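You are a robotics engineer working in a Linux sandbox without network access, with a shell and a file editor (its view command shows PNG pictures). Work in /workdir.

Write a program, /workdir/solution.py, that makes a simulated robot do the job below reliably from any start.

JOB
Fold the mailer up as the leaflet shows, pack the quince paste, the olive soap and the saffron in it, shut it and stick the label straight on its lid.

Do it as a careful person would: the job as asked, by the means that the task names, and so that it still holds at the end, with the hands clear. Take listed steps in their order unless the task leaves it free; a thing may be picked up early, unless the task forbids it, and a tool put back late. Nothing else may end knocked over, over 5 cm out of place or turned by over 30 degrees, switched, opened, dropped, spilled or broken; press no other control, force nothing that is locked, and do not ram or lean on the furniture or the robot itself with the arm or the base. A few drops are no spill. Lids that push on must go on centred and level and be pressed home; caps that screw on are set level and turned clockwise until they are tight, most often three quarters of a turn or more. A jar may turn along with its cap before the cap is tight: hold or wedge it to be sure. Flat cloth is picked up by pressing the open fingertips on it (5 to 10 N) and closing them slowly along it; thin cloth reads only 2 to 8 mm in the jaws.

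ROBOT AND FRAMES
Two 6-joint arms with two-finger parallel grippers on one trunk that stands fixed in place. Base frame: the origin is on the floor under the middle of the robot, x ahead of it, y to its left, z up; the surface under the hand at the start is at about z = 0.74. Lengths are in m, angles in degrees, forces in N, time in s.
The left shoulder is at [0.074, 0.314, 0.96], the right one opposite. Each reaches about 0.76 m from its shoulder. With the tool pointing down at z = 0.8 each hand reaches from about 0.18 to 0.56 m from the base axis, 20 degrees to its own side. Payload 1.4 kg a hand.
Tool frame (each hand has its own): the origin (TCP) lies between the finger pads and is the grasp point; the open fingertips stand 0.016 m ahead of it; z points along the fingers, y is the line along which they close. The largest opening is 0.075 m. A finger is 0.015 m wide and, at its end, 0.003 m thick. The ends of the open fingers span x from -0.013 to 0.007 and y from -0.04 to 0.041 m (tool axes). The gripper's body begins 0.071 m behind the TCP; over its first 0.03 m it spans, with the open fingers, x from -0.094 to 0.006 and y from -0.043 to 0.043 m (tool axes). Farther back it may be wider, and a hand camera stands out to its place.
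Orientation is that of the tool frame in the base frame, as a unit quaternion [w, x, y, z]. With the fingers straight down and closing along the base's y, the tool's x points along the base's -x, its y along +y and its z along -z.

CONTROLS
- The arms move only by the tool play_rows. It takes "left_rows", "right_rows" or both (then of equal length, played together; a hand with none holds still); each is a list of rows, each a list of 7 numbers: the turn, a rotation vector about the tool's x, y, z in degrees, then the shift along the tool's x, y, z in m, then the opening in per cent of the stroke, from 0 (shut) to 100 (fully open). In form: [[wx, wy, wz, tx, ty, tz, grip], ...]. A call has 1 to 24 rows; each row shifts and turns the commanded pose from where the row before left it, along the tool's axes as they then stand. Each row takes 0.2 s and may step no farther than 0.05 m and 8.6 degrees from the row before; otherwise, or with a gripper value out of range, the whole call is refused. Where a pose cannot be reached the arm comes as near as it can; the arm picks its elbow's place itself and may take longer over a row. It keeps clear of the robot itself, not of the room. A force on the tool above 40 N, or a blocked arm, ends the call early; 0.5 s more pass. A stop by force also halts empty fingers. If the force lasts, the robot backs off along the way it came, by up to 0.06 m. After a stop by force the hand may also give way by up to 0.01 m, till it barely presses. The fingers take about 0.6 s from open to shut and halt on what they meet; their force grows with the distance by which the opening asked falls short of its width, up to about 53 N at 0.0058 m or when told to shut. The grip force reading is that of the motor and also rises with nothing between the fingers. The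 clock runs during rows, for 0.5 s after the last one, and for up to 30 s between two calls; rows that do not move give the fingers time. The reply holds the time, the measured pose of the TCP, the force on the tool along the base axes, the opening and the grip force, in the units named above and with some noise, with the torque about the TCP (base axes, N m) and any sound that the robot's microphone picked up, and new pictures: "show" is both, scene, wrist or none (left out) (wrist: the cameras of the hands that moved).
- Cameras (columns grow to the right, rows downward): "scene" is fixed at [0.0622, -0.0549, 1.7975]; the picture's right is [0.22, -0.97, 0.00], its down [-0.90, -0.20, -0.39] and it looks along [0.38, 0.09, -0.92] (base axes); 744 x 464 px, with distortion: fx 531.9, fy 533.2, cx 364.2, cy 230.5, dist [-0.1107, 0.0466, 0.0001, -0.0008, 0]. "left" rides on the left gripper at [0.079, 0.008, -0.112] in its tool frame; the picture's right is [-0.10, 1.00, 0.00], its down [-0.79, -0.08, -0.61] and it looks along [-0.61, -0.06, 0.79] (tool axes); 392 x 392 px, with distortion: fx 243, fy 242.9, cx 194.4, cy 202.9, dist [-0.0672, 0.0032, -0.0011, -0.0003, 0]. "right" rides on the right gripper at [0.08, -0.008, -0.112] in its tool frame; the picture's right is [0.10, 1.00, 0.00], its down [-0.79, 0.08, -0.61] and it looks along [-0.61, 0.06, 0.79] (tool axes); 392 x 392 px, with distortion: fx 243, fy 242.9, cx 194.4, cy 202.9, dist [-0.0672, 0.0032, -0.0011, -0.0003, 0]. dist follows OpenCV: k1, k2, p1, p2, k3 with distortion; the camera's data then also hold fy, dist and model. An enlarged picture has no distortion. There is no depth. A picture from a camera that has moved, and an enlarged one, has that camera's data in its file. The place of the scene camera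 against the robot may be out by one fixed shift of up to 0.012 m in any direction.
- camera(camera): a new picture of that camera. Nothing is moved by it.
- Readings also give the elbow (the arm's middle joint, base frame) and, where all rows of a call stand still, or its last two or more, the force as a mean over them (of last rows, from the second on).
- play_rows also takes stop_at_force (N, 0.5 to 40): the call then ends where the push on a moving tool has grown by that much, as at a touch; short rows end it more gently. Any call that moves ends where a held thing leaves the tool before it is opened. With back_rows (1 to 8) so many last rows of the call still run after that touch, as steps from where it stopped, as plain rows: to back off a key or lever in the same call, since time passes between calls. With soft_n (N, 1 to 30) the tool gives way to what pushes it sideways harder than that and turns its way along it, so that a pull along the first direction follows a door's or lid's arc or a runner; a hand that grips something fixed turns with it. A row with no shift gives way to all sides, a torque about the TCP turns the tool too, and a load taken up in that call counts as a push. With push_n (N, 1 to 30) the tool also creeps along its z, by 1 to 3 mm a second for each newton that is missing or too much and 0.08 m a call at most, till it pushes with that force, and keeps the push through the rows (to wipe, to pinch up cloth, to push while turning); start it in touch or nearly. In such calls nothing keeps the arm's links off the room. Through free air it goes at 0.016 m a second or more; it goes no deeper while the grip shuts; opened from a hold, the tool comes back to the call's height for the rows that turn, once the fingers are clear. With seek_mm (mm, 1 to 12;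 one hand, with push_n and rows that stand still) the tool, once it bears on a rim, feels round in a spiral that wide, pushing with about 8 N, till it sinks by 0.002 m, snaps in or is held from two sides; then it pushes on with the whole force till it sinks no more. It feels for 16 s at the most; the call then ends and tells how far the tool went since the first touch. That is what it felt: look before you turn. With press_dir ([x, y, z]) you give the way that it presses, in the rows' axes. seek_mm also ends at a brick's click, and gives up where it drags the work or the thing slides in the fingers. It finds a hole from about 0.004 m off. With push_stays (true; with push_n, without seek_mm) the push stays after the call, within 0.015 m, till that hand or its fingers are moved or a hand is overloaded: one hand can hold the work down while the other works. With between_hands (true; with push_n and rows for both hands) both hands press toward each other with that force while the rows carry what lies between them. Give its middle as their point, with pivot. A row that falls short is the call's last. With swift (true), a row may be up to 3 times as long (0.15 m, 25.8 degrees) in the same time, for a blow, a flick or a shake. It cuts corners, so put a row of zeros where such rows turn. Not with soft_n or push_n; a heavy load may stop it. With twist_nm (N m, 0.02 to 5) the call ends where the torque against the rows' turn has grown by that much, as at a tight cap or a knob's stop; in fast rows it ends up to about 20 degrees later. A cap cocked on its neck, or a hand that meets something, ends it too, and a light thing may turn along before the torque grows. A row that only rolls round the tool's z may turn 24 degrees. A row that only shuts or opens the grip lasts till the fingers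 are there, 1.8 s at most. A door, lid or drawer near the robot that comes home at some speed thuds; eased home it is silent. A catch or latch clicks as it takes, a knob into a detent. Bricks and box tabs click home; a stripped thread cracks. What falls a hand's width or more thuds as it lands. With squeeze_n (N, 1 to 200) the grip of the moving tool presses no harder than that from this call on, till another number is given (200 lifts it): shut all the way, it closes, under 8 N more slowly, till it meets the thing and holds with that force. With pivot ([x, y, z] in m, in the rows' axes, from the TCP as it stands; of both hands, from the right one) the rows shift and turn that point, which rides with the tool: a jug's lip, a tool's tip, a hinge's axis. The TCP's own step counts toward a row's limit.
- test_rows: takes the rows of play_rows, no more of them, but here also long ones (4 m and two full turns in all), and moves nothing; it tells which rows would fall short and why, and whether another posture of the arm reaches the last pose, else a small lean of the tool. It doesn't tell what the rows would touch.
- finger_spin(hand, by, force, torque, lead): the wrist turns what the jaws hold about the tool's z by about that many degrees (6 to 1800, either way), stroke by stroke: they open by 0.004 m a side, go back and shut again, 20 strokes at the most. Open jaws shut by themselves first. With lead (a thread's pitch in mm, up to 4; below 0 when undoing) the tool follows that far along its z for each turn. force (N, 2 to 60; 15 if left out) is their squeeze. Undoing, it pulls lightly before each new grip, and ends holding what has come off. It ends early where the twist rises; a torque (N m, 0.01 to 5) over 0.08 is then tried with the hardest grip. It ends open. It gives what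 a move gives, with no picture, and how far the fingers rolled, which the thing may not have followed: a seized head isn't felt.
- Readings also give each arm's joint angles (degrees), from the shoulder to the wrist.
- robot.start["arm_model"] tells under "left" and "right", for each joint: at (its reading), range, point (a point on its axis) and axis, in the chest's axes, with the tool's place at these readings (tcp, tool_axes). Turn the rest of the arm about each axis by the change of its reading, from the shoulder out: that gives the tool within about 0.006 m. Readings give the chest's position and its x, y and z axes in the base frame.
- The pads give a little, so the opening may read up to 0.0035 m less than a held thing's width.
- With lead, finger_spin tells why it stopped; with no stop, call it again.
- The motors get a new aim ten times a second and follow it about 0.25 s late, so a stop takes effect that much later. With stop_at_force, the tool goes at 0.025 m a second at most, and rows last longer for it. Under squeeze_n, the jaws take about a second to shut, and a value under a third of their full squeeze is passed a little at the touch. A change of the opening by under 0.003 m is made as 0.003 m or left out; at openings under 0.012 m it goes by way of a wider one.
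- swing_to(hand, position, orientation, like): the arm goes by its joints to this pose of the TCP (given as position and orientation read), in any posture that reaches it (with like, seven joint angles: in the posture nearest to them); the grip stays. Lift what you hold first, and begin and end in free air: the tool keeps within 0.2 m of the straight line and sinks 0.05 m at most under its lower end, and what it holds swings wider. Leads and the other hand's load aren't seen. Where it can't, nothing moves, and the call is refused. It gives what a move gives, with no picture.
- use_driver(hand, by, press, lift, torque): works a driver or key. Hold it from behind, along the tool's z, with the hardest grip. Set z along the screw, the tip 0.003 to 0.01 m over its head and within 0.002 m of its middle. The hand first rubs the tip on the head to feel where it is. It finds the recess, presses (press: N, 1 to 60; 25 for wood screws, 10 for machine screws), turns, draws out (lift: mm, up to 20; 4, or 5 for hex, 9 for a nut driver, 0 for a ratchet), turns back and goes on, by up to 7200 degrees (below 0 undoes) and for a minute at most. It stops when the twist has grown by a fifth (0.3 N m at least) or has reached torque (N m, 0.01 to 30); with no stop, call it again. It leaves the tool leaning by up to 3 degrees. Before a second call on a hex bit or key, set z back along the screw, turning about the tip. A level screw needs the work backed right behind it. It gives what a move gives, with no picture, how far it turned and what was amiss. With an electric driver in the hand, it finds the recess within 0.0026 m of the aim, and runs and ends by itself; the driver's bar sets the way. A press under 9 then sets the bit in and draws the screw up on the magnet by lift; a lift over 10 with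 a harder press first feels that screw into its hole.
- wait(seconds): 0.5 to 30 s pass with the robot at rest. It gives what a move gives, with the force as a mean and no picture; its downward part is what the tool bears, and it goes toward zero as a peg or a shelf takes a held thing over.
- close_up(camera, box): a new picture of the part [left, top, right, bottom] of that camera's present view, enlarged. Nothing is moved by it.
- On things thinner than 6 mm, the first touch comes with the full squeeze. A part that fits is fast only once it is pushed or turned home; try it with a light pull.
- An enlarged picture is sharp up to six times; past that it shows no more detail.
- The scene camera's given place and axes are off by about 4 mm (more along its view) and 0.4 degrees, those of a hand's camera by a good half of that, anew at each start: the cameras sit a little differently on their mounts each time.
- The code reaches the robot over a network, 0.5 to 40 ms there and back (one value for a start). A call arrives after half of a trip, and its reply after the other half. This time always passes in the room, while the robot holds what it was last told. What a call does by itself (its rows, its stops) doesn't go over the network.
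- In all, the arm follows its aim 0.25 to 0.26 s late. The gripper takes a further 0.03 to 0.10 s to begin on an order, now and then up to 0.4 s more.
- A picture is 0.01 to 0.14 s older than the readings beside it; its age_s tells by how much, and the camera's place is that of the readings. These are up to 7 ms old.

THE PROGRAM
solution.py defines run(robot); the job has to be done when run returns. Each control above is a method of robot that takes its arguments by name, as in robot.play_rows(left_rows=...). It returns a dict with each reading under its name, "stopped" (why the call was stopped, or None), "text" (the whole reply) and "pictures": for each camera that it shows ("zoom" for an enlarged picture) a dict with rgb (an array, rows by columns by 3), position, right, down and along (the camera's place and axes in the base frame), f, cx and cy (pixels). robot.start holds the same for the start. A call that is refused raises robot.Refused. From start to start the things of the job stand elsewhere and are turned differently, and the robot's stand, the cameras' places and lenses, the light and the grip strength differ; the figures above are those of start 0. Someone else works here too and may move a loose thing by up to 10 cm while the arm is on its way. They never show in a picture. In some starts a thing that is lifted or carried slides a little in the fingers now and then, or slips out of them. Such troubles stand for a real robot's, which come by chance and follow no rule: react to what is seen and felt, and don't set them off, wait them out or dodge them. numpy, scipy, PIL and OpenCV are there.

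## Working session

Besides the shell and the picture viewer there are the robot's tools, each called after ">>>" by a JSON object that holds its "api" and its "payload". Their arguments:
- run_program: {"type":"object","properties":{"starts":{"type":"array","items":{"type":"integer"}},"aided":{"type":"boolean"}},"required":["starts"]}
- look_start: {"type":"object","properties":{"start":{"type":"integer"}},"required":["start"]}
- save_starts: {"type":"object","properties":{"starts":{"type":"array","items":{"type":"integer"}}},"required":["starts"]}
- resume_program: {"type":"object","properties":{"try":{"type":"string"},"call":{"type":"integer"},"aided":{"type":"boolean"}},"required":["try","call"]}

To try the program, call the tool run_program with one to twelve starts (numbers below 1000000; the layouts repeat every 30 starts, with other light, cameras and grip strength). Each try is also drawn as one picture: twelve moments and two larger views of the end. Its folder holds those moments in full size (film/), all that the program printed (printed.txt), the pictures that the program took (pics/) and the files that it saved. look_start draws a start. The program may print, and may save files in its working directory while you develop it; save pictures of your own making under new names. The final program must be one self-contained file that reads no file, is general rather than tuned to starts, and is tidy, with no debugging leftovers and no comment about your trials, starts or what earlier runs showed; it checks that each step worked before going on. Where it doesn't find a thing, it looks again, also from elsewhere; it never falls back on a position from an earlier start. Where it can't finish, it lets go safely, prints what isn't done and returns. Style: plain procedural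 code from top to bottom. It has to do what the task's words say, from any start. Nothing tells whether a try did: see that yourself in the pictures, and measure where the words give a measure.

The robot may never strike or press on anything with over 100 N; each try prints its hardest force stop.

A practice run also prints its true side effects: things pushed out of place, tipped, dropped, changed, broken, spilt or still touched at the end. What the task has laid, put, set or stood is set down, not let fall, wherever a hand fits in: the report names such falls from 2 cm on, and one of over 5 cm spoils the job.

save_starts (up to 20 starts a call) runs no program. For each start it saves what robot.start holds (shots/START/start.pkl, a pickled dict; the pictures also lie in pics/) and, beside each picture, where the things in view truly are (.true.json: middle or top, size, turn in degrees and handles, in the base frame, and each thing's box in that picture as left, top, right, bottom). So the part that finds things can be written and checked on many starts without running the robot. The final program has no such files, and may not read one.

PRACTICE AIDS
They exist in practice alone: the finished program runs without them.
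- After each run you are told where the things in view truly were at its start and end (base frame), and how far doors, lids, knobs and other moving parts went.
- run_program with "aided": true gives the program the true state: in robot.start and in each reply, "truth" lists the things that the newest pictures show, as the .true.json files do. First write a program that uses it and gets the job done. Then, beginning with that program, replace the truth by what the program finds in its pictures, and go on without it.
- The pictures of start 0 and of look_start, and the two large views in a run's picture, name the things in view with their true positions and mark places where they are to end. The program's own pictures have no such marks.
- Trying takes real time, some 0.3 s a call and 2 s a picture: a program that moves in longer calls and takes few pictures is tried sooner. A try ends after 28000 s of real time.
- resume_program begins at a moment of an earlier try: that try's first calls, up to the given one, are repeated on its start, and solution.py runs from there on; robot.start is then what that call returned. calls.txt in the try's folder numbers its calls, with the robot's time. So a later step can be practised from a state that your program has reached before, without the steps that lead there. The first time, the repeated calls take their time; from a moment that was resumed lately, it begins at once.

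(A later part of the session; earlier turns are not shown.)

```bash
cd /workdir; cat src/6_fold.py
```

```text
# ---------------------------------------------------------------- laying the blank out

WORK_PLACE = level(0.41, 0.10, 0)
ROOM = cv2.distanceTransform(1 - blank_mask(0, 0.4, 0.002), cv2.DIST_L2, 5) * 0.002
FINGERS = np.array([(x, y, -d) for d in np.arange(0, 0.07, 0.002) for x in np.linspace(0.006, -0.008 - 0.67 * d, 5)
                    for y in np.array([-1, 1]) * np.interp(d, [0, 0.03, 0.07], [0.003, 0.007, 0.022])])


def next_place(obstacles):
    """Where one stroke should take the blank: on towards the work place, and clear of the obstacles."""
    def cost(goal):
        cells = [apply(np.linalg.inv(M), obstacles)[:, 1::-1] / 0.002 + 200 for M in between(S["M"], goal, 5)]
        room = np.array([ROOM[tuple(np.int32(np.clip(c, 0, 400)).T)].min() for c in cells])
        distance, angle = apart(goal, WORK_PLACE)
        return 4 * np.maximum(0.02 - room, 0).sum() + distance * np.interp(angle, [10, 40], [1, 0.4]) + 0.003 * angle
    yaw = yaw_of(S["M"])
    turns = np.clip(-yaw, -48, 48) * np.array([1, 0.6, 0.3, 0])
    goals = [level(x, y, yaw + turn) for x in np.arange(0.32, 0.48, 0.015) for y in np.arange(0.0, 0.21, 0.02)
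             for turn in turns]
    return min((goal for goal in goals if apart(S["M"], goal)[0] < 0.13), key=cost)


def drag(goal, force=8):
    """Slides and turns the blank with one fingertip of each hand pressed on it."""
    start, turn = S["M"], yaw_of(np.linalg.inv(S["M"]) @ goal)
    ahead, down, ways = np.clip(0.38 - min(start[0, 3], goal[0, 3]), 0, 0.05), [], []
    for hand in HANDS:
        spot = start[:3, :3].T @ rot(UP, 12 - turn / 2) @ [ahead, -0.095 * SIGN[hand], CARD / 2]
        points = np.array([apply(M, spot) for M in [start, *between(start, goal, 8)]])
        out = (points - shoulder(hand)) * [1, 1, 0]
        lean = max(0.1, 3 * (np.linalg.norm(out, axis=1).max() - 0.44))
        R = tool_axes(lean * unit(out.mean(0)) + 0.1 * SIGN[hand] * Y - UP, -X)
        down.append(resting(frame(R, points[0])))
        ways.append([(resting(frame(R, b)), force * (0.55 * start[:3, :3].T @ unit(b - a) - UP))
                     for a, b in zip(points, points[1:])])
    fly("left", *(raised(T, 0.04) for T in down), gap=0.0)
    go("left", *([T, (T, -force * UP)] for T in down))
    go("left", *ways, step=0.012, hold=2)
    go("left", *([aimed(hand), raised(aimed(hand), 0.04)] for hand in HANDS), step=0.02)
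    park()


def lay_out():
    """Brings the blank to the work place, its lid to the left, and refines the arms' calibration there."""
    obstacles = np.vstack([find_leaflet(), *(rim(*thing) for thing in S["things"].values())])
    find_blank()
    for _ in range(14):
        goal = next_place(obstacles)
        if np.all(np.less(apart(S["M"], goal), (0.015, 8))):
            break
        drag(goal)
        if find_blank() and np.all(np.less(apart(S["M"], WORK_PLACE), (0.03, 10))):
            break
    require(np.all(np.less(apart(S["M"], WORK_PLACE), (0.035, 10))), "the blank can't be brought to the work place")
    for hand in HANDS:
        sight(hand, VIEWS[3:])


# ---------------------------------------------------------------- the front and back walls

def press(hand, spot, pointing, force, via=(0, -0.02, 0.06), camera=-X):
    """Holds the card down with the shut fingers."""
    T = resting(at(spot, pointing, camera))
    fly(hand, shifted(T, via), gap=0.0)
    go(hand, [raised(T, 0.01), T, (raised(T, -0.001), -force * UP)], step=0.015)


def unpress(hand, via=(0, -0.02, 0.07)):
    T = aimed(hand)
    go(hand, [T, raised(T, 0.012), shifted(T, via)], step=0.025)


def against(name, angles, spot, R):
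    """The pose in which the shut fingers just touch the panel's outer face at spot, and the way into that face."""
    F = panel_frames({**S["angles"], **angles})[name]
    points = FINGERS @ (F[:3, :3].T @ R).T + [*spot, 0]
    depth = max(p[2] for p in points if within(name, p)) + CARD / 2
    return S["M"] @ frame(R, apply(F, [*spot, -depth])), F[:3, 2]


def sweep(name, spot, keys, axes, step=8):
    """A way that pushes a panel round its crease; each key is its angle, the force and what `axes` takes."""
    keys, way = np.array(keys, float), []
    for a, b in zip(keys, keys[1:]):
        for angle, force, *attitude in np.linspace(a, b, int(abs(b[0] - a[0]) / step) + 2)[bool(way):]:
            T, inward = against(name, {name: angle}, spot, axes(*attitude))
            way.append((T, force * inward))
    return way


def break_crease(name, along, length, hand="left", angle=55):
    """Lifts a flat flap: one finger pins its crease, the other grips its edge, and the hand rolls over."""
    _, point, axis, _ = PANELS[name]
    out, crease = np.cross(UP, axis), point + along * X
    pointing, arm = -UP - 0.05 * out, S[hand]
    inner = -np.sign(tool_axes(pointing, -X)[:, 1] @ out)

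    def astride(gap, height):
        return finger(at(crease + (gap / 2 - 0.0005) * out + height * UP, pointing, -X), x=-0.001)

    def rolled(degrees):
        load = np.interp(degrees, [20, 45], [1, 0.55]) * (-22 * UP - out)
        return turned(astride(length, 0), crease - 0.002 * out, axis, degrees), load
    wide = min(length + 0.011, STROKE)
    fly(hand, astride(wide - 0.007, 0.03), gap=wide)
    arm["contact"] = np.array([-0.001, 0, 0])
    low = astride(wide - 0.007, 0)
    go(hand, [raised(low, 0.007), raised(low, 0.003), low, (low, -UP), (low, -12 * UP)])
    arm["contact"] = np.array([-0.001, inner * length / 4, 0])
    go(hand, (astride(length, 0), -14 * UP), gap=0.0, squeeze_n=8, hold=2)
    go(hand, rolled(0), squeeze_n=12, hold=2)
    arm["contact"] = np.array([-0.001, inner * (length / 2 + 0.002), 0])
    go(hand, [rolled(b) for b in (0, 3, 6, 9, 12, 14)])
    go(hand, [rolled(b) for b in (14, 14, 17, 20, 23, 26, 30, *np.linspace(35, angle, 4))], squeeze_n=18, hold=3)
    go(hand, turned(astride(length + 0.008, 0.003), crease, axis, angle), gap=STROKE, squeeze_n=200, hold=1)
    arm["contact"] = np.zeros(3)
    fly(hand, turned(astride(length + 0.008, 0.06), crease, axis, angle / 2))
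    stand_by()


def fold(name, usual, least, action, tries=3):
    """Repeats the action till the crease is seen to rest at the least angle; `usual` is where it is looked for."""
    for _ in range(tries):
        if S["angles"].setdefault(name, 0) < least:
            action()
            see({name: usual})
    require(S["angles"][name] >= least, f"the {name} doesn't stay folded")


def lift_flaps():
    """Leaves the front wall and the tuck flap standing off the table, so that a finger can get under them."""
    fold("front", 22, 15, lambda: break_crease("front", -0.045, 0.0643), tries=5)
    fold("tuck", 20, 14, lambda: break_crease("tuck", 0.0, 0.0589), tries=5)


def behind_back(radius, angle, force, inward=0.0, steep=0.55):
    """The left fingers at this radius and angle from the back wall's crease, pushing round it."""
    r = rot(X, angle) @ Y
    return at([0.02, 0.054, 0] + radius * r, [0.4, -0.75, -steep], -X), force * np.cross(X, r) - inward * r


def tuck_grip(back, tuck, radius=0.033, lid=0.0):
    """The left hand's pose that pinches the tuck flap from its free edge."""
    F = panel_frames({"back": back, "lid": lid, "tuck": tuck})["tuck"]
    return S["M"] @ F @ frame(tool_axes([0.5, -0.87, 0], -X), [-0.015, 0.2237 + radius, 0])


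def pinch_tuck():
    back, lid, tuck = (S["angles"].get(name, 0.0) for name in ("back", "lid", "tuck"))
    end = tuck_grip(back, 30, lid=lid)
    way = [frame(end[:3, :3], tuck_grip(back, tuck, radius, lid)[:3, 3]) for radius in (0.095, 0.07, 0.052)]
    fly("left", raised(way[0], 0.015), gap=0.026)
    go("left", [way[0], way[1], (way[2], NO_FORCE, 0.026), (end, NO_FORCE, 0.018)], hold=1)
    go("left", end, gap=0.0, squeeze_n=200, hold=1)
    require(opening("left") > 0.001, "the tuck flap is not between the fingers")


def raise_back():
    """Draws the tuck flap up and pulls the lid taut by it, so that only the back wall's crease gives."""
    def drawn(angle, pull=0.0, bend=0.0, gap=0.0):
        r = rot(X, angle) @ Y
        return tuck_grip(angle, np.interp(angle, [0, 60], [30, 5])), pull * r + bend * np.cross(X, r), gap
    start = max(S["angles"].get("back", 0.0) + 0.6 * S["angles"].get("lid", 0.0), 0.0)
    press("right", (-0.02, 0.025, CARD / 2), [0.15, 0.4, -0.9], 20)
    pinch_tuck()
    go("left", [drawn(start, 3), drawn(start + 4, 5, 0.5), *(drawn(a, 5, 1.7) for a in np.linspace(start + 12, 102, 10))],
       (aimed("right"), -20 * UP - 2 * Y), step=0.016, hold=3)
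    require(opening("left") > 0.001, "the tuck flap has left the fingers")
    go("left", [drawn(90, 1, 0.7), drawn(75, 0, 0.3), drawn(55)], step=0.025)
    go("left", [drawn(55, gap=0.02)] * 2 + [backed(drawn(55)[0], 0.045)], step=0.02)
    S["angles"].update(back=52, lid=0, tuck=15)


def crease_back():
    """Bends the back wall far over, so that it springs back to upright."""
    fly("left", behind_back(0.25, 33, 0, 0, 0.4)[0], gap=0.0)
    go("left", [behind_back(0.14, 28, 0, 0, 0.3), behind_back(0.054, 36, 0, 0, 0.3)], step=0.025)
    if S["right"]["push"].any():
        unpress("right", (0, -0.03, 0.02))
    else:
        fly("right", at([-0.04, -0.06, 0.09], [0.45, 0.7, -0.63], -X))
    press("right", (-0.04, -0.03, CARD / 2), [0.45, 0.7, -0.63], 14, (0, -0.005, 0.02))
    go("left", [behind_back(*key) for key in ((0.054, 80, 2.5, 1, 0.4), (0.054, 100, 4.5, 1, 0.55), (0.055, 115, 4.5, 1, 0.8),
                                              (0.055, 125, 4.5, 1, 0.8), (0.055, 132, 4.5, 1, 0.8))])
    go("left", [behind_back(0.057, 138, 8, 1, 0.8), behind_back(0.057, 147, 16, -2, 0.9)], (aimed("right"), -6 * UP),
       step=0.004, hold=3)
    for force in (20, 24, 28):
        go("left", behind_back(0.057, 150, force, -3, 0.9), hold=5)
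        if fingertip("left")[2] < 0.027:
            break
    pause(4)
    go("left", [behind_back(0.055, angle, force, 0, 0.7)
                for angle, force in ((140, 4), (125, 2), (110, 1), (95, 0), (80, 0), (70, 0))], step=0.012)
    go("left", backed(aimed("left"), 0.08), step=0.03)
    unpress("right")
    stand_by()


def fold_back_wall():
    S["angles"] = {"back": 0, "lid": 0, **S["angles"]}
    if S["angles"]["back"] < 42:
        if S["angles"]["back"] + S["angles"]["lid"] < 8:
            lift_flaps()
        raise_back()
    crease_back()
    see({"back": 88, "lid": -12, "tuck": 15, "left back ear": -35, "right back ear": -35})
    require(S["angles"]["back"] > 65, "the back wall doesn't stay up")


def pass_the_lid():
    """Takes the left hand over the upright lid if it is behind it."""
    if fingertip("left")[1] > 0.12:
        fly("left", [at([-0.1, 0.22, 0.27], [0.5, -0.2, -0.8], -X), at([-0.1, -0.01, 0.25], [0.5, 0, -0.8], -X)])


def push_front_wall(top=148):
    """Holds the floor down and bends the front wall far over, so that it springs back to upright."""
    def way(keys, step=8):
        return sweep("front", (0.05, -0.108), keys, lambda y, z: tool_axes([0.1, y, z], -X), step)
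    start, steep, flat = S["angles"]["front"], (0.57, -0.82), (0.75, -0.66)
    pass_the_lid()
    press("left", (-0.035, 0.018, CARD / 2), [0.4, 0.08, -0.85], 22)
    rising = way([(start, 0, *steep), (start + 20, 3.5, *steep), (max(70, start + 30), 4.5, *steep), (133, 4.5, *flat)], 6)
    fly("right", shifted(rising[0][0], [0, -0.015, 0.05]), gap=0.0)
    go("right", [shifted(rising[0][0], -0.014 * Y), rising[0][0]], step=0.012)
    go("right", rising)
    go("right", way([(133, 4.5, *flat), (140, 9, *flat), (top, 18, *flat)], 4), (aimed("left"), -10 * UP), hold=3)
    pause(3)
    go("right", way([(top, 14, *flat), (138, 4, *flat), (100, 0, *flat), (65, 0, *flat)], 15), step=0.012)
    go("right", backed(aimed("right"), 0.07), step=0.03)
    unpress("left", (0, -0.02, 0.1))
    fly("left", at([-0.13, -0.01, 0.26], [0.5, 0, -0.8], -X), standby("right"), hold=1)


def fold_front_wall():
    S["angles"].update({"left front ear": -28, "right front ear": -28})
    fold("front", 86, 68, push_front_wall, tries=2)


# ---------------------------------------------------------------- holding and carrying the mailer

def pinch(hand, x=0.055, lean=0.6, wall=88, height=0.036):
    """Takes hold of the front wall, which the hand will keep at the angle `wall` once the mailer is set down."""
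    s = SIGN[hand]

    def grip(angle):
        return panel_frames({"front": angle})["front"] @ frame(tool_axes([-s * lean, 1, 0], s * X), [s * x, -0.054 - height, 0])
    loose = grip(S["angles"]["front"])
    fly(hand, shifted(S["M"] @ loose, [0, -0.007, 0.06]), gap=0.034)
    go(hand, S["M"] @ loose, step=0.015)
    go(hand, S["M"] @ loose, gap=0.0, squeeze_n=200, hold=1)
    require(opening(hand) > 0.001, "the front wall is not between the fingers")
    S["held"], S["angles"]["front"] = (hand, loose, grip(wall)), wall


def follow():
    """Takes the mailer's pose from the hand that holds it."""
    hand, _, firm = S["held"]
    T = pose(hand)
    yaw = yaw_of(T @ np.linalg.inv(firm))
    S["M"] = level(*(T[:3, 3] - rot(UP, yaw) @ firm[:3, 3])[:2], yaw)


def carry(goal, rise=0.01):
    """Carries the mailer just clear of the table and holds it down at the goal."""
    hand, loose, firm = S["held"]
    way = [raised(M @ loose, rise) for M in [S["M"], *between(S["M"], goal, 8)]]
    go(hand, [aimed(hand), *way, goal @ loose, (goal @ firm, -8 * UP)], step=0.015, turn=6, hold=1)
    require(opening(hand) > 0.001, "the mailer has left the fingers")
    follow()


def let_go():
    hand, _, firm = S["held"]
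    go(hand, S["M"] @ firm)
    go(hand, aimed(hand), gap=0.019, hold=1)
    go(hand, backed(aimed(hand), 0.06), step=0.025)
    S["held"] = None


def hand_over(hand, goal, **grip):
    """Lets the mailer go, looks where it stands, takes it with this hand and sets it down at the goal."""
    if S["held"]:
        let_go()
    stand_by()
    see({name: S["angles"][name] for name in loose_creases() if name == "front"})
    pinch(hand, **grip)
    carry(goal)


def turn_to_robot():
    pass_the_lid()
    pinch("left", 0.045, 0.35)
    carry(level(0.42, 0.15, -98))


# ---------------------------------------------------------------- the ears and the side walls

def leaning(s, outward, back, camera):
    """Tool axes for the mailer's side s: the hand leans outward and to the back; camera is that one's bearing."""
    mirror = np.array([s, 1, 1])
    return tool_axes(-mirror * [*np.tan(np.radians([outward, back])), 1], mirror * (rot(UP, camera) @ X))


def push_ear(hand, wall, top=155):
    """Bends an ear far in, so that it springs back to square."""
    s, name = SIGN[hand], f"{hand} {wall} ear"
    start = S["angles"][name]
    if wall == "back":
        spot, last = (0.131 * s, 0.072), (33, -40, 265)
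        keys = [(20, 2, 44, -10, 285), (45, 2.3, 42, -28, 270), (75, 2.3, 38, -40, 255), (top, 2.3, *last)]
        first = (44, 0, 285) if start < 10 else keys[1][2:]
    else:
        spot, last = (0.127 * s, -0.087), (34, -7, 330)
        keys, first = [(20, 2, *last), (90, 2.3, *last), (top - 5, 2.3, *last)], last
    keys = [(start - 18, 0, *first), (start, 0, *first), *(key for key in keys if key[0] > start + 10)]
    way = sweep(name, spot, keys, lambda *attitude: leaning(s, *attitude))
    fly(hand, shifted(backed(way[0][0], 0.04), [0.02 * s, 0, 0.03]), gap=0.0)
    go(hand, way[0][0], step=0.02)
    go(hand, way, step=0.01)
    pause(2)
    go(hand, sweep(name, spot, [keys[-1], (110, 0.5, *last), (65, 0, *last)], lambda *attitude: leaning(s, *attitude), 15),
       step=0.015)
    go(hand, backed(aimed(hand), 0.06), step=0.03)
    fly(hand, standby(hand), hold=1)


def fold_ears(hand):
    ears = [f"{hand} {wall} ear" for wall in ("back", "front")]
    see({ear: S["angles"][ear] for ear in ears})
    for ear in ears:
        fold(ear, 87, 66, lambda: push_ear(hand, ear.split()[1]), tries=2)


def stand_back_wall_up(hand):
    """Draws the lid forward by its wing; the back wall has to be upright for a side to close over its ear."""
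    s = SIGN[hand]
    way = [against(f"{hand} wing", {"back": angle, "lid": -10}, (0.127 * s, 0.178), leaning(s, 55, -15, 290))[0]
           for angle in (62, 70, 78, 84, 90)]
    fly(hand, shifted(way[0], [0.035 * s, 0, 0.02]), gap=0.0)
    go(hand, way, step=0.015, hold=1)
    go(hand, [way[1], shifted(way[1], [0.035 * s, 0, 0.02])], step=0.012)


def roll_side(hand):
    """Tips the mailer to get under its side flap, pushes that up, and rolls it in over the ears with open jaws."""
    s, (holder, loose, firm) = SIGN[hand], S["held"]

    def tip(x, z, lean, force=(0, 0), gap=0.0, y=-0.008):
        R = leaning(s, lean, np.interp(lean, [15, 45], [-26, -15]), np.interp(lean, [40, 48], [270, 290]))
        T = finger(S["M"] @ frame(R, [s * x, y, z]), y=-np.sign(R[0, 1]) * s * gap / 2)
        return T, np.array([s * force[0], 0, force[1]]), gap

    def circling(centre, radius, angle, lean, force, gap=0.0, back=0.0):
        c, d = cos_sin(angle)
        return tip(centre[0] + radius * c, centre[1] + radius * d, lean, (-force * d - back, force * c), gap)

    def rolled(angle, lean, back=4):
        radius = np.interp(angle, [160, 220], [0.04, 0.046])
        gap = (0.008 - radius * cos_sin(angle)[0]) / cos_sin(lean)[0]
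        return circling((0.088, 0.067), radius, angle, lean, 4, min(gap, STROKE), back)

    def tipped(angle):
        return turned(S["M"] @ firm, -0.093 * s * X, -s * Y, angle), -6 * UP
    outer, bent = S["angles"].get(f"{hand} outer", 0), sum(S["angles"].get(f"{hand} {part}", 0) for part in ("top", "inner"))
    rising = [((0.093, 0), 0.104, angle, lean, 1.2, gap)
              for angle, lean, gap in ((38, 48, 0), (50, 48, 0), (62, 48, 0), (72, 47, 0.03), (82, 45, 0.06), (92, 44, STROKE))]
    over = [((0.089, 0.067), 0.04, angle, 44, force, STROKE) for angle, force in ((105, 2), (120, 3), (135, 3.5), (150, 4))]
    if bent > 70:
        rising, over = [], [((0.089 + out, 0.067 + out / 3), 0.04, 150, 44, 0, STROKE) for out in (0.06, 0.03)] + over[-1:]
        fly(hand, raised(circling(*over[0])[0], 0.03), gap=STROKE)
    elif outer > 28:
        fly(hand, tip(0.26, 0.04, 48)[0], gap=0.0)
        go(hand, tip(0.195, 0.025, 48), step=0.015)
    else:
        fly(hand, tip(0.24, 0.046, 48, y=-0.022)[0], gap=0.0)
        go(holder, [tipped(angle) for angle in (0, 5, 10, 16)], step=0.015, hold=1)
        go(hand, tip(0.198, 0.042, 48, y=-0.015), step=0.015)
        go(hand, [tip(0.194, 0.046, 48, (0, 0.5)), tip(0.192, 0.05, 48, (0, 1)), tip(0.19, 0.053, 48, (-0.5, 1.2)),
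                  tip(0.187, 0.055, 48, (-0.5, 1.2))],
           [tipped(11), tipped(7), tipped(3), (S["M"] @ firm, s * X - 10 * UP)], step=0.003)
    follow()
    rising, over = ([circling(*key) for key in keys] for keys in (rising, over))
    go(hand, rising + over, (S["M"] @ firm, 2 * s * X - 11 * UP), step=0.006, feel=hand)
    go(hand, [rolled(*key) for key in ((162, 44, 1), (174, 42, 2), (186, 38, 3), (198, 31), (210, 24), (222, 16), (235, 8, 3))],
       step=0.005)


def latch_side(hand):
    """Shuts the jaws on the rolled side bit by bit, till its tabs slide over the floor and click into their slots."""
    s = SIGN[hand]

    def jaws(z, force, gap):
        return S["M"] @ frame(leaning(s, 0, -26, 270), [s * (0.0947 - gap / 2), -0.008, z]), -s * X - force * UP, gap
    go(hand, jaws(0.014, 2, 0.037), (aimed(OTHER[hand]), -12 * UP), step=0.004, hold=1, squeeze_n=200)
    pause(3)
    shutting = np.arange(0.0305, 0.011, -0.0031)
    for force, gap in [*((-0.5, g) for g in shutting), *((5, g + 0.0015) for g in shutting[:1:-1]),
                       *((2, g + 0.0015) for g in shutting[3:])]:
        if "click" in go(hand, jaws(0.015, force, gap), hold=1):
            break
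    free = jaws(0.017, 0, 0.011)[0]
    go(hand, [(free, NO_FORCE, 0.026)] * 3 + [raised(free, 0.075)], step=0.025)
    fly(hand, standby(hand), hold=1)


def fold_side(hand, goal, **grip):
    """Folds the ears of one side in and rolls the side over them, while the other hand holds the mailer at the goal."""
    if latched(hand):
        return
    hand_over(OTHER[hand], goal, **grip)
    if S["angles"].get(f"{hand} outer", 0) < 28:
        fold_ears(hand)
    stand_back_wall_up(hand)
    S["angles"].update({f"{hand} {part}": S["angles"].get(f"{hand} {part}", 0) for part in ("outer", "top", "inner")})
    roll_side(hand)
    latch_side(hand)
    S["angles"].update({"back": 90.5, "front": 90, f"{hand} front ear": 90, f"{hand} back ear": 90})
    home = {f"{hand} outer": 90, f"{hand} top": 80, f"{hand} inner": 99}
    see(home)
    require(latched(hand), f"the {hand} side doesn't stay up")
    S["angles"].update(home)


def fold_right_side():
    fold_side("right", level(0.42, 0.15, -98))


def fold_left_side():
    fold_side("left", level(0.42, 0.11, -86), x=0.045, wall=90)
```

```bash
cd /workdir; cat src/4_fit.py src/8_run.py; cat dev2/build.py; ls dev2; ls runs/095_start6
```

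```text
# ---------------------------------------------------------------- seeing how far the mailer is folded

def panel_map():
    """The number of the panel that covers each square millimetre of the flat blank; its origin is in the middle."""
    numbers = np.full((601, 601), 255, np.uint8)
    for k, panel in enumerate(PANELS.values()):
        cv2.fillPoly(numbers, [np.int32(np.round(np.array(panel[3]) * 1000 + 300))], k)
    return numbers


def panel_under(points):
    return PANEL_MAP[tuple(np.moveaxis(np.clip(np.int32(points[..., 1::-1] * 1000 + 300.5), 0, 600), -1, 0))]


PANEL_MAP = panel_map()
SLABS = [np.array([(x, y, z) for x, y in panel[3] for z in (-CARD / 2, CARD / 2)]) for panel in PANELS.values()]
SLAB_PANEL = np.repeat(np.arange(len(SLABS)), [len(slab) for slab in SLABS])


def edge_samples():
    """Points on the cut edges and the creases with their outward normals and their panels; the cut edges come first."""
    cut = len(OUTLINE)
    points, normals = [OUTLINE * [1, 1, 0]], [OUTWARD]
    for parent, point, axis, outline in PANELS.values():
        edge, outward = border(outline, 0.005)
        if parent and not parent.endswith("top"):
            on_crease = np.linalg.norm(np.cross(edge - point, axis), axis=1) < 0.0006
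            points.append(edge[on_crease])
            normals.append(outward[on_crease])
    points, normals = np.vstack(points), np.vstack(normals)
    return points, normals, panel_under(points - 0.002 * normals) % len(PANELS), np.arange(len(points)) < cut


EDGE, EDGE_OUTWARD, EDGE_PANEL, IS_CUT = edge_samples()
EDGE_ALONG = np.cross(UP, EDGE_OUTWARD)


def on_panels(frames, numbers, points):
    return np.einsum("nij,nj->ni", frames[numbers, :3, :3], points) + frames[numbers, :3, 3]


def frames_at(M, angles):
    return M @ np.array(list(panel_frames(angles).values()))


def mailer_points(angles):
    return on_panels(frames_at(S["M"], angles), SLAB_PANEL, np.vstack(SLABS))


def with_evidence(pic):
    """Adds to a picture where it shows card (1) or table (-1), the way its edges run, and the dark flutes of cut card."""
    log, scale = pic["log"], pic["f"] / np.linalg.norm(S["M"][:3, 3] - pic["position"]) / 1000
    warm, mask = warmth(log) - S["card"][pic["camera"]], silhouette(pic, frames_at(S["M"], S["angles"]))
    wood = (cv2.dilate(mask, np.ones((81, 81))) > mask) & (warm > 0.15) & (warm < 0.65)
    red, green, blue = cv2.split(cv2.GaussianBlur(log, (0, 0), 0.7) - np.median(log[wood | ~wood.any()], axis=0))
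    known = 1 - cv2.dilate(cv2.morphologyEx(np.uint8((warm < -0.2) | (warm > 0.65)), cv2.MORPH_OPEN, np.ones((3, 3))), np.ones((7, 7)))
    card = np.tanh(20 * (green - red) + 9 * (blue - green) - 2.2 * np.maximum(green, -0.4) - 1.8) * known
    flutes = cv2.morphologyEx(log[..., 1], cv2.MORPH_BLACKHAT, np.ones((max(int(4 * scale) | 1, 5),) * 2))
    flutes = cv2.GaussianBlur(np.minimum(flutes, 0.5) * known, (0, 0), 1.2 * scale) - 0.04 * known
    smooth = cv2.GaussianBlur(np.dstack([green, red - blue]), (0, 0), max(scale, 0.6))
    dx, dy = (cv2.Sobel(smooth, cv2.CV_32F, *order) / 8 * max(scale, 0.6) for order in ((1, 0), (0, 1)))
    edges = np.dstack([(dx * dx - dy * dy).sum(2), 2 * (dx * dy).sum(2)]) / ((dx * dx + dy * dy).sum(2)[..., None] + 0.04 ** 2)
    return {**pic, "card": np.float32(card), "marks": np.float32(np.dstack([edges, flutes])), "scale": scale}


def silhouette(pic, frames):
    px = np.int32(np.clip(project(pic, on_panels(frames, SLAB_PANEL, np.vstack(SLABS))), -4e3, 4e3) * 16)
    mask = np.zeros(pic["log"].shape[:2], np.uint8)
    for k in range(len(SLABS)):
        cv2.fillConvexPoly(mask, cv2.convexHull(px[SLAB_PANEL == k]), 1, shift=4)
    return mask


def agreement(pic, frames):
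    """How well the picture bears out the mailer's silhouette and its visible edges, in square millimetres."""
    mask, points = silhouette(pic, frames), on_panels(frames, EDGE_PANEL, EDGE)
    local = (np.vstack([points, pic["position"]]) - frames[:, None, :3, 3]) @ frames[:, :3, :3]
    near, eye = local[:, :-1], local[:, -1:]
    part = np.clip(near[..., 2:] / (near[..., 2:] - eye[..., 2:] + 1e-9), 0, 1)
    shown = ~((panel_under(near + part * (eye - near)) == np.arange(len(SLABS))[:, None]) & (part[..., 0] > 0.006)).any(0)
    rays = (eye[EDGE_PANEL, 0] - EDGE)[shown]
    facing = np.maximum((rays * EDGE_OUTWARD[shown]).sum(1) / np.linalg.norm(rays, axis=1), 0) * IS_CUT[shown]
    px = project(pic, points[shown])
    u, v = (project(pic, on_panels(frames, EDGE_PANEL, EDGE + 0.001 * EDGE_ALONG)[shown]) - px).T / pic["scale"]
    square, skew, flutes = np.nan_to_num(sample(pic["marks"], px)).T
    lined_up = (square * (v * v - u * u) - skew * 2 * u * v) / (np.hypot(u, v) + 1e-6)
    area = cv2.mean(pic["card"], mask)[0] * cv2.countNonZero(mask) / pic["scale"] ** 2
    return WA * area + WE * lined_up.sum() + WF * flutes @ facing


WA, WE, WF = 1, 20, 100


def refine(score, x, spread, rounds):
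    """Raises score(x) with tries from a cloud that moves to the best of them and takes their shape."""
    random, cloud = np.random.default_rng(0), np.diag(np.square(spread))
    for _ in range(rounds):
        best = np.array(sorted(random.multivariate_normal(x, cloud, 36), key=score)[-8:])
        x, cloud = best.mean(0), 0.75 * cloud + 0.25 * (best - x).T @ (best - x) / len(best)
    return x


def latched(side):
    return S["angles"].get(f"{side} outer", 0) > 80


def loose_creases():
    """The creases that have been bent and that no latched side holds fast."""
    fast = [name for side in HANDS if latched(side) for name in PANELS
            if name in ("front", "back") or name.startswith(side) and "wing" not in name]
    return [name for name in S["angles"] if name not in fast]


def fit_mailer(pictures, M, doubtful):
    """The mailer's pose and crease angles that agree best with the pictures; the doubtful ones may be far out."""
    names = list(dict.fromkeys([*doubtful, *loose_creases()]))
    usual, sure = np.array([S["angles"][name] for name in names], float), np.arange(len(names)) >= len(doubtful)

    def state(x):
        return M @ level(*x[:2] / 1000, x[2], 0), {**S["angles"], **dict(zip(names, x[3:]))}

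    def score(x):
        frames = frames_at(*state(x))
        return sum(agreement(pic, frames) for pic in pictures) - np.where(sure, 8, 2) @ np.abs(x[3:] - usual)
    x = climb(lambda x: score(np.r_[x, usual]), np.zeros(3), (20, 20, 8), 2)[0]
    x = refine(score, np.r_[x, usual], np.r_[5, 5, 2, np.where(sure, 3, 8)], 14)
    for k in range(3, 3 + len(doubtful)):
        x = max([x, *(np.r_[x[:k], angle, x[k + 1:]] for angle in range(-60, 140, 3))], key=score)
    return state(refine(score, x, np.r_[1.5, 1.5, 0.7, np.where(sure, 2, 4)], 22))


def watching(hand):
    """Whether the hand is free and has the mailer before its camera."""
    x, y, z = apply(np.linalg.inv(pose(hand)), S["M"][:3, 3]) - [0.08, 0, -0.128]
    return hand not in (S["load"], S["held"] and S["held"][0]) and z > 0.15 and -0.9 < x / z < 0 and abs(y / z) < 0.6


def mismatch(pictures, frames):
    """The share of the mailer's silhouette in which the pictures show the table."""
    shown = np.concatenate([pic["card"][silhouette(pic, frames) > 0] for pic in pictures])
    return (shown < -0.6).sum() / np.count_nonzero(shown) if np.count_nonzero(shown) > 3000 else 1.0


def see(creases={}):
    """Fits the mailer to new pictures; the named creases are thought to stand at these angles, but may be anywhere."""
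    S["angles"].update(creases)
    for margin in (0.03, 0.06, 0.12):
        if S["held"]:
            follow()
        before, pictures = S["M"], [snapshot(hand) for hand in HANDS if watching(hand)]
        pictures = [with_evidence(pic) for pic in (*pictures, scene_of(mailer_points(S["angles"]), margin))]
        S["M"], S["angles"] = fit_mailer(pictures, before, list(creases))
        if S["held"]:
            hand, *grips = S["held"]
            S["held"] = hand, *(np.linalg.inv(S["M"]) @ before @ grip for grip in grips)
        if mismatch(pictures, frames_at(S["M"], S["angles"])) < 0.25 and apart(before, S["M"])[0] < 0.03:
            return
    raise Trouble("the mailer doesn't look as it should")
# ---------------------------------------------------------------- the job

STEPS = [(survey, "find the mailer"), (clear_table, "clear the place of work"), (lay_out, "lay the blank out"),
         (lift_flaps, "break the first creases"), (fold_back_wall, "fold the back wall"),
         (fold_front_wall, "fold the front wall"), (turn_to_robot, "turn the mailer"),
         (fold_right_side, "fold the right side"), (fold_left_side, "fold the left side"), (pack_cartons, "pack the cartons"), (fold_wings, "fold the wings"),
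         (shut_lid, "shut the lid"), (stick_label, "stick the label on")]


def withdraw():
    """Takes all force off, lets go of everything and brings the hands well clear of the mailer."""
    if S["load"]:
        put_back(S["load"])
    for hand in sorted(HANDS, key=lambda hand: bool(S["held"]) and hand == S["held"][0]):
        T, gap = pose(hand), min(opening(hand) + 0.014, STROKE)
        clear = backed(T, 0.06)
        high = frame(standby(hand)[:3, :3], [*np.clip(clear[:2, 3], (0.28, -0.4), (0.42, 0.5)), TABLE + 0.27])
        for move in (lambda: go(hand, T, hold=1), lambda: go(hand, T, gap=gap, hold=2, squeeze_n=200),
                     lambda: go(hand, clear, step=0.015), lambda: fly(hand, [high, parked(hand)], hold=1)):
            try:
                move()
            except Trouble as trouble:
                print(f"The {hand} hand is hindered: {trouble}.")
    S.update(held=None, load=None)


def take_stock():
    """Looks afresh at a mailer that is partly folded."""
    if S["angles"]:
        stand_by()
        see({name: S["angles"][name] for name in loose_creases()})


def attempt(step, tries=3):
    """Runs a step, and again from where things stand if it fails; tells whether it is done."""
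    for again in range(tries):
        try:
            if again:
                take_stock()
            step()
            return True
        except Trouble as trouble:
            print(f"Trouble: {trouble}.")
            withdraw()
    return False


def run(robot):
    begin(robot)
    for k, (step, _) in enumerate(STEPS):
        if not attempt(step):
            print(f"Not done: {', '.join(name for _, name in STEPS[k:])}.")
            return
    print("The mailer is folded, packed, shut and labelled.")
"""python3 dev2/build.py            -> the plain program in solution.py (and dev2/prog.py)
python3 dev2/build.py 'code' [RUN N] -> program + hooks; code runs in place of run()'s body (steps(a,b) runs steps)."""
import sys,glob,textwrap
src='\n\n'.join(open(f).read().strip('\n')+'\n' for f in sorted(glob.glob('/workdir/src/[0-9]*.py')))
open('/workdir/dev2/prog.py','w').write(src)
if len(sys.argv)>1:
    if sys.argv[1]=='-': sys.exit()
    src+='\n\n'+open('/workdir/dev2/hooks.py').read()+f'\nRESUME={tuple(sys.argv[2:])!r}\n\ndef experiment():\n'+textwrap.indent(sys.argv[1],'    ')+'\n'
open('/workdir/solution.py','w').write(src)
an.py
build.py
ed.py
fake.py
hooks.py
prog.py
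ts.py
tv.py
S0.pkl
S102.pkl
S146.pkl
S169.pkl
S192.pkl
S215.pkl
S233.pkl
S265.pkl
S293.pkl
S299.pkl
S301.pkl
S314.pkl
S320.pkl
S325.pkl
S343.pkl
S36.pkl
S361.pkl
S362.pkl
S387.pkl
S394.pkl
S400.pkl
S405.pkl
S423.pkl
S441.pkl
S442.pkl
S467.pkl
S474.pkl
S480.pkl
S485.pkl
S503.pkl
S521.pkl
S527.pkl
S555.pkl
S597.pkl
S610.pkl
S616.pkl
S621.pkl
S639.pkl
S657.pkl
S663.pkl
S691.pkl
S737.pkl
S75.pkl
S755.pkl
S761.pkl
S762.pkl
S78.pkl
S783.pkl
S790.pkl
S796.pkl
S797.pkl
S818.pkl
S825.pkl
S831.pkl
S832.pkl
S851.pkl
S90.pkl
calls.txt
calls_log.txt
film
film.png
log.pkl
log.txt
pics
printed.txt
shots.pkl
solution.py
```

```bash
cd /workdir; for s in 15 2 28; do echo == $s; grep -E "^(see|FAIL|step)" runs/095_start$s/log.txt | tail -12 | cut -c1-420; done
```

```text
== 15
FAIL the left hand can't reach ['fold_right_side:1706', 'fold_side:1691', 'hand_over:1567', 'pinch:1529', 'fly:455', 'by_joints:365'] @424
FAIL left hand would fall short: row 14 (row 14: joint 4 at its end (1 is at the shoulder); short by 0.009 m and 4.0 degrees; no clear posture reaches the last pose from here; it does with the tool turned by [15.0, 1.0, 3.0] degrees about the base axes) ['fold_left_side:1710', 'fold_side:1691', 'hand_over:1565', 'stand_by:515', 'fly:455', 'drive:2106', 'drive:412'] @605
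== 2
FAIL left hand would fall short: row 14 (row 14: joint 4 at its end (1 is at the shoulder); short by 0.008 m and 4.0 degrees; no clear posture reaches the last pose from here; it does with the tool turned by [15.0, 2.0, 2.0] degrees about the base axes) ['fold_left_side:1710', 'fold_side:1691', 'hand_over:1565', 'stand_by:515', 'fly:455', 'drive:2106', 'drive:412'] @508
== 28
FAIL left hand would fall short: row 14 (row 14: joint 4 at its end (1 is at the shoulder); short by 0.008 m and 4.0 degrees; no clear posture reaches the last pose from here; it does with the tool turned by [15.0, 2.0, 3.0] degrees about the base axes) ['fold_left_side:1710', 'fold_side:1691', 'hand_over:1565', 'stand_by:515', 'fly:455', 'drive:2106', 'drive:412'] @481
```

```bash
cd /workdir; cat dev2/hooks.py; for s in 15 2 28; do echo == $s; grep -E "see @|FAIL" runs/095_start$s/log.txt | cut -c1-330; done
```

```text
# ================= development hooks
import re as _re, sys as _sys, pickle as _pk, traceback as _tb, time as _time, functools as _ft
D = dict(mis=-1, n=0, truth={}, gauge=np.eye(4), log=[], shots=[], cheat=False, depth=0, fresh=[])
_NAMES = {"front wall": "front", "back wall": "back", "lid": "lid", "tuck flap": "tuck"}
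for _s in HANDS:
    for _a, _b in (("front ear", "front ear"), ("back ear", "back ear"), ("lid wing", "wing"), ("outer wall", "outer"), ("wall top", "top"), ("inner wall", "inner")):
        _NAMES[f"{_s} {_a}"] = f"{_s} {_b}"
def _short(k): return ''.join(w[0] for w in k.split()).upper() if ' ' in k else k[:2]
def say(*a): print(*a, file=D['out'])
def true_angles(): return {_NAMES[k[7:]]: t["now"] for k, t in D["truth"].items() if "now" in t and k[7:] in _NAMES}
def true_pose(name="mailer"):
    t = D["truth"].get(name)
    if t is None: return None
    z = TABLE + CARD / 2 if name == "mailer" else t["centre"][2] - t["size"][2] / 2
    return D["gauge"] @ level(*t["centre"][:2], t["yaw"], z)
def fmt(T): return 'None' if T is None else f"({T[0,3]*1000:.0f},{T[1,3]*1000:.0f},{yaw_of(T):.1f})"
def off(A, B):
    if A is None or B is None: return '-'
    E = np.linalg.inv(B) @ A
    return f"[{E[0,3]*1000:.1f},{E[1,3]*1000:.1f},{yaw_of(E):.1f}]"
def state():
    M = true_pose()
    return f"M{fmt(M)} t{D['truth'].get('mailer',{}).get('tilt')} mine{off(S['M'], M)} " + ' '.join(f"{_short(k)}{v:.0f}" for k, v in sorted(true_angles().items()) if abs(v) > 1.5)
_call = call
def call(name, **kw):
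    r = _call(name, **kw)
    D["n"] += 1
    if name == "test_rows":
        if "fall short" in r["text"]: say(f"  ?? {D['n']} {[f.name + ':' + str(f.lineno) for f in _tb.extract_stack()[-5:-2]]} " + _re.sub(r"(, \d+)+ ", "..", r["text"])[:200])
        return r
    if "truth" in r:
        D["truth"].update({t["name"]: t for t in r["truth"]}); D["fresh"] = [t["name"] for t in r["truth"]]
    stack = [f.name for f in _tb.extract_stack() if f.filename == say.__code__.co_filename and f.name not in ('call', 'drive', 'go', 'fly', 'wrapper', 'run', 'experiment', 'steps', '<lambda>', 'traced', 'attempt')]
    line = next((f.lineno for f in _tb.extract_stack()[::-1] if f.name == stack[-1]), 0) if stack else 0
    if "left_position" in r:
        Mi = np.linalg.inv(S["M"]); s = f"{D['n']} {r.get('time_s', 0):.0f}s {stack[-1] if stack else ''}:{line}"
        for h in HANDS:
            if h + "_rows" in kw:
                T, A = pose(h), aimed(h)
                s += f" |{h[0]} p{np.round(apply(Mi, T[:3, 3]) * 1000).astype(int).tolist()} e{np.round(Mi[:3, :3] @ (T[:3, 3] - A[:3, 3]) * 1000).astype(int).tolist()} F{np.round(Mi[:3, :3] @ r[h + '_ft_force']).astype(int).tolist()} g{r[h + '_opening'] * 1000:.0f}"
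        s = s.replace(', ', ',')
        if "truth" in r: s += ' |' + state()
        heard = [l for l in r["text"].splitlines() if "heard" in l.lower()]
        if r.get("stopped") or "out of reach" in r["text"] or heard:
            note = f"  !! {D['n']} {stack[-1] if stack else ''}:{line} {r.get('stopped') or ''} {' '.join(heard)} " + ' '.join(l for l in r['text'].splitlines() if 'out of reach' in l)[:200]
            s += '\n' + note
            if "held thing" not in note: say(note[:260])
        print(s, file=D['calls'])
        D["log"].append(dict(n=D["n"], fn=stack, line=line, q={h: joints(h) for h in HANDS}, aim={h: S[h]["aim"] for h in HANDS}, gap={h: r[h + "_opening"] for h in HANDS},
                             F={h: r[h + "_ft_force"] for h in HANDS}, errors={h: S[h]["errors"] for h in HANDS}, M=S["M"], true=true_pose(), angles=true_angles(), mine=dict(S["angles"])))
    return r
_snapshot = snapshot
def snapshot(camera, box=None):
    pic = _snapshot(camera, box)
    stack = [f.name for f in _tb.extract_stack() if f.filename == say.__code__.co_filename and f.name not in ('wrapper', 'run', 'experiment', 'steps', '<lambda>', 'snapshot')]
    D["shots"].append(dict(n=D["n"], fn=stack, pic={k: (cv2.imencode('.png', v)[1] if k == 'rgb' else v) for k, v in pic.items() if k != 'log'}, truth=dict(D["truth"]), fresh=D["fresh"], gauge=D["gauge"],
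                           M=S["M"], angles=dict(S["angles"]), q={h: joints(h) for h in HANDS}, tip={h: pose(h) for h in HANDS}, gap={h: opening(h) for h in HANDS}, held=S["held"], ask=D.get("ask"),
                           things=dict(S["things"])))
    return pic
def checkpoint():
    _pk.dump(({k: v for k, v in S.items() if k != "robot" and k not in HANDS}, {h: {**S[h], "sightings": S[h]["sightings"] if not S["angles"] else []} for h in HANDS},
              {k: D[k] for k in ("n", "truth", "gauge")}), open(f"S{D['n']}.pkl", "wb"))
def _wrap(name, save):
    f = globals()[name]
    @_ft.wraps(f)
    def wrapper(*a, **kw):
        if save and not __import__('os').path.exists(f"S{D['n']}.pkl"): checkpoint()
        n0, t0 = D["n"], S["reply"].get("time_s", 0)
        args = ','.join(fmt(x) if isinstance(x, np.ndarray) and x.shape == (4, 4) else str(x) for x in a if not callable(x))
        D["depth"] += 1
        try:
            r = f(*a, **kw)
        except Trouble as e:
            say(f"{'.' * D['depth']}{name}({args}) @{n0}-{D['n']} TROUBLE {e} {state()}"); raise
        finally:
            D["depth"] -= 1
        extra = state()
        if name == "find": extra = f"{fmt(r)} off{off(r, true_pose(a[0]))}" + ('' if S["things"][a[0]][1] == SIZES[a[0]] else ' STANDS')
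        if name in ("pick", "shove", "stow"):
            t = D["truth"].get(a[0]); extra = f"{r} " + (f"{fmt(true_pose(a[0]))} in box{off(true_pose(a[0]), true_pose())} z{t['centre'][2]} t{t['tilt']}" if t else '')
        if name in ("take_label", "lay_label", "press_label"):
            t = D["truth"].get("label"); extra += f" label{off(true_pose('label'), true_pose())} z{t['foot_top_z']} t{t['tilt']}" if t else ''
        if name == "sight": extra = f"{len(S[a[0]]['sightings'])} views miss{np.round(calibrate(a[0]), 1)} err{np.round(S[a[0]]['errors'][:6], 1)} {np.round(S[a[0]]['errors'][6:9] * 1000)}"; args = a[0]
        say(f"{'.' * (D['depth'] + 1)}{name}({args}) @{n0}-{D['n']} {S['reply'].get('time_s', 0):.0f}s {extra}")
        return r
    globals()[name] = wrapper
_find_blank = find_blank
def find_blank():
    r = _find_blank()
    if "mailer" in D["truth"] and not D.get("gauged"):
        D["gauge"] = np.eye(4); D["gauge"] = S["M"] @ np.linalg.inv(true_pose()); D["gauged"] = True
    return r
_see = see
def see(creases={}, **kw):
    D["ask"] = dict(creases)
    n0 = len(D["shots"]); M0 = S["M"]
    if S["held"]: follow(); M0 = S["M"]
    held = S["held"]
    try: _see(creases)
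    finally:
        ta = true_angles()
        say('.' * (D['depth'] + 1) + f"see @{D['n']} {''.join(s['pic']['camera'][0] for s in D['shots'][n0:])} {off(M0, true_pose())}->{off(S['M'], true_pose())} m{D['mis']:.2f} " + ' '.join(f"{'*' * (k in creases)}{_short(k)}{v:.0f}/{ta.get(k, np.nan):.0f}" for k, v in S["angles"].items() if k in creases or abs(v - ta.get(k, v)) > 6))
    if D["cheat"]:
        S["M"] = true_pose(); S["M"] = level(*S["M"][:2, 3], yaw_of(S["M"])); S["held"] = held
        S["angles"].update({k: ta.get(k, v) for k, v in S["angles"].items()})
_mismatch = mismatch
def mismatch(*a):
    D["mis"] = _mismatch(*a); return D["mis"]
for _n in ("sight find shove pick drag break_crease raise_back crease_back push_front_wall pinch carry hand_over push_ear stand_back_wall_up roll_side latch_side "
           "withdraw stow pack push_wing bend_tuck take_over_tuck lower_lid take_label lay_label press_label").split():
    if _n in globals(): _wrap(_n, _n not in ("find", "sight", "pick"))
def steps(a=0, b=99, cheat=None):
    if cheat is not None: D["cheat"] = cheat
    for k, (step, name) in list(enumerate(STEPS))[a:b]:
        checkpoint(); say(f"== {k} {step.__name__} @{D['n']} {S['reply'].get('time_s', 0):.0f}s real {_time.time() - D['t0']:.0f}s cpu {_time.process_time():.0f}s")
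        def traced():
            try: step()
            except Trouble as e:
                say("FAIL", e, [f"{f.name}:{f.lineno}" for f in _tb.extract_tb(e.__traceback__) if f.name not in ('wrapper', 'traced', 'require')], f"@{D['n']}"); checkpoint()
                scene_of(apply(S["M"], corners([0.4, 0.4, 0.2])), 0); raise
        if not attempt(traced, D.get("tries", 3)): raise Trouble("gave up")
def run(robot):
    D.update(out=open("log.txt", "w", buffering=1), calls=open("calls_log.txt", "w", buffering=1), t0=_time.time(), n=0, log=[], shots=[], truth={}, gauge=np.eye(4), gauged=False)
    np.set_printoptions(precision=1, suppress=True)
    if not RESUME: begin(robot)
    else:
        S["robot"] = robot
        cands = [_pk.load(open(f"/workdir/runs/{a}/S{b}.pkl", "rb")) for a, b in zip(RESUME[::2], RESUME[1::2])]
        s, arms, d = min(cands, key=lambda c: np.abs(np.array(c[0]["reply"]["chest position"]) - robot.start.get("chest position", 0)).sum() * 1000 + sum(np.abs(np.array(c[0]["reply"][h + "_joint angles"]) - robot.start.get(h + "_joint angles", 0)).sum() for h in HANDS) + abs(c[0]["reply"]["time_s"] - robot.start.get("time_s", 0)))
        S.update(s); S.update(arms); D.update(d, gauged=True)
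    try:
        experiment()
    except Trouble as e:
        say("TROUBLE", e, [f"{f.name}:{f.lineno}" for f in _tb.extract_tb(e.__traceback__) if f.name not in ('wrapper', 'run', 'experiment', 'steps', 'require')])
        try:
            scene_of(apply(S["M"], corners([0.4, 0.4, 0.2])), 0); [snapshot(h) for h in HANDS]
        except Exception: pass
    except Exception:
        say(_tb.format_exc()[-900:])
    finally:
        checkpoint(); say(f"== end @{D['n']} {S['reply'].get('time_s', 0):.0f}s real {_time.time() - D['t0']:.0f}s cpu {_time.process_time():.0f}s", state())
        _pk.dump(D["log"], open("log.pkl", "wb")); _pk.dump(D["shots"], open("shots.pkl", "wb"))
_drive = drive
def drive(paths, hold=0, **options):
    n = D.get("fine")
    if not n: return _drive(paths, hold, **options)
    total, said = max(map(len, paths.values())), ""
    for k in range(0, total, n):
        said += _drive({h: p[min(k, len(p) - 1):k + n] for h, p in paths.items()}, hold if k + n >= total else 0, **options)
    return said
== 15
.see @275 lrs [-2.2,0.6,-0.1]->[-1.6,-0.5,0.6] m0.01 *fr22/24
.see @298 lrs [-2.6,-0.5,0.6]->[-2.0,-0.6,0.5] m0.01 *tu4/5
.see @321 lrs [-2.0,-1.6,0.5]->[-2.1,-1.1,0.4] m0.01 *tu27/28
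.see @373 lrs [-3.4,8.8,2.4]->[-1.4,-1.2,-0.0] m0.05 *ba94/93 *li-16/-13 *tu19/15 *LBE-38/-37 *RBE-41/-37
.see @401 lrs [-1.3,-2.2,-0.0]->[0.5,-1.2,0.1] m0.01 *fr84/84 LFE-20/-12 RFE-25/-12
..see @424 lrs [-0.6,-6.1,0.2]->[0.6,-3.4,0.3] m0.01 *fr140/85 LFE-19/-12 RFE-28/-12
FAIL the left hand can't reach ['fold_right_side:1706', 'fold_side:1691', 'hand_over:1567', 'pinch:1529', 'fly:455', 'by_joints:365'] @424
.see @444 lrs [0.6,-3.4,0.3]->[0.9,-2.8,0.1] m0.00 *ba89/89 *li-14/-12 *fr85/85 *tu17/15 *LBE-29/-36 *RBE-33/-37 *LFE-12/-12 *RFE-8/-12
..see @451 lrs [0.9,-2.8,0.1]->[1.2,-3.1,0.2] m0.01 *fr84/85 LBE-30/-36
.see @462 rs [1.0,-3.2,0.8]->[1.5,-1.0,0.3] m0.00 *RBE-32/-37 *RFE-12/-12
.see @480 rs [0.9,-1.0,0.4]->[1.5,0.0,0.5] m0.00 *RBE9/10
.see @498 rs [1.1,-0.1,-0.4]->[1.4,-0.2,-0.4] m0.00 *RBE89/92
.see @516 rs [2.2,-0.3,-0.0]->[2.0,-0.7,-0.0] m0.00 *RFE85/86
.see @594 rs [4.6,-0.8,-0.6]->[0.4,-0.5,-0.4] m0.00 *RO89/90 *RT74/70 *RI102/109
FAIL left hand would fall short: row 14 (row 14: joint 4 at its end (1 is at the shoulder); short by 0.009 m and 4.0 degrees; no clear posture reaches the last pose from here; it does with the tool turned by [15.0, 1.0, 3.0] degrees about the base axes) ['fold_left_side:1710', 'fold_side:1691', 'hand_over:1565', 'stand_by:515', 
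== 2
.see @231 lrs [-1.0,1.4,-0.9]->[-0.7,-0.0,-0.5] m0.01 *fr21/24
.see @254 lrs [-1.9,1.8,-0.5]->[-1.3,0.5,-0.6] m0.01 *tu3/5
.see @277 lrs [-0.9,-2.5,-0.6]->[-0.8,-0.6,-0.4] m0.01 *tu29/28
.see @329 lrs [-5.6,9.7,2.6]->[-1.8,1.2,-0.2] m0.01 *ba97/89 *li-20/-6 *tu25/17 *LBE-0/-22 *RBE-17/-22
.see @357 lrs [-2.8,1.1,-0.2]->[-1.8,0.1,-0.1] m0.02 ba95/88 li-17/-6 *fr84/84 tu24/17 LBE12/-22 LFE-18/-12
..see @378 lrs [-2.8,-5.1,-0.5]->[-0.4,-1.0,-0.8] m0.01 *fr82/84 LBE14/-22
.see @389 rs [-1.7,-2.9,0.2]->[0.9,-1.2,0.2] m0.01 LBE9/-22 *RBE-22/-22 *RFE-12/-12
.see @407 rs [0.9,-1.6,0.2]->[1.5,-0.5,0.3] m0.01 LBE11/-22 *RBE12/11
.see @423 rs [1.7,0.5,0.3]->[1.6,-0.7,0.3] m0.01 LBE9/-22 *RBE86/89
.see @441 rs [1.0,-2.3,-0.4]->[0.9,-0.8,-0.4] m0.01 LBE9/-22 *RFE82/85
.see @497 rs [3.1,1.0,-0.8]->[-0.7,0.2,-1.0] m0.01 LBE5/-22 *RO88/90 *RT86/80 *RI90/99
FAIL left hand would fall short: row 14 (row 14: joint 4 at its end (1 is at the shoulder); short by 0.008 m and 4.0 degrees; no clear posture reaches the last pose from here; it does with the tool turned by [15.0, 2.0, 2.0] degrees about the base axes) ['fold_left_side:1710', 'fold_side:1691', 'hand_over:1565', 'stand_by:515', 
== 28
.see @200 lrs [0.6,-0.6,-0.2]->[0.8,-2.7,0.2] m0.00 *fr23/24
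.see @223 lrs [-0.3,-1.8,0.2]->[0.8,-1.2,0.3] m0.00 *tu4/6
.see @246 lrs [1.2,-4.2,0.3]->[1.1,-2.0,0.2] m0.00 *tu29/28
.see @296 lrs [-2.4,1.6,0.2]->[0.8,-1.8,0.0] m0.00 *ba95/93 *li-17/-14 *tu17/15 *LBE-40/-40 *RBE-48/-40
.see @324 lrs [-0.2,-1.9,0.0]->[0.8,-1.2,-0.1] m0.01 *fr88/90 LFE-15/-34
..see @345 lrs [0.9,-4.2,0.0]->[0.7,-1.3,0.1] m0.01 *fr84/85 LFE-22/-34
.see @356 rs [0.7,-0.0,-0.2]->[2.4,-1.0,-0.1] m0.01 *RBE-40/-40 LFE-23/-34 *RFE-37/-34
.see @374 rs [2.0,-0.3,0.0]->[3.2,-0.1,-0.1] m0.01 *RBE92/92 LFE-28/-34
.see @392 rs [3.8,-1.3,0.0]->[2.9,-0.1,0.1] m0.00 LBE-29/-39 *RFE85/86
.see @470 rs [3.7,1.5,-0.3]->[2.8,-0.2,-0.5] m0.01 LBE-30/-39 *RO92/90 *RT78/70 *RI110/109
FAIL left hand would fall short: row 14 (row 14: joint 4 at its end (1 is at the shoulder); short by 0.008 m and 4.0 degrees; no clear posture reaches the last pose from here; it does with the tool turned by [15.0, 2.0, 3.0] degrees about the base axes) ['fold_left_side:1710', 'fold_side:1691', 'hand_over:1565', 'stand_by:515', 
```

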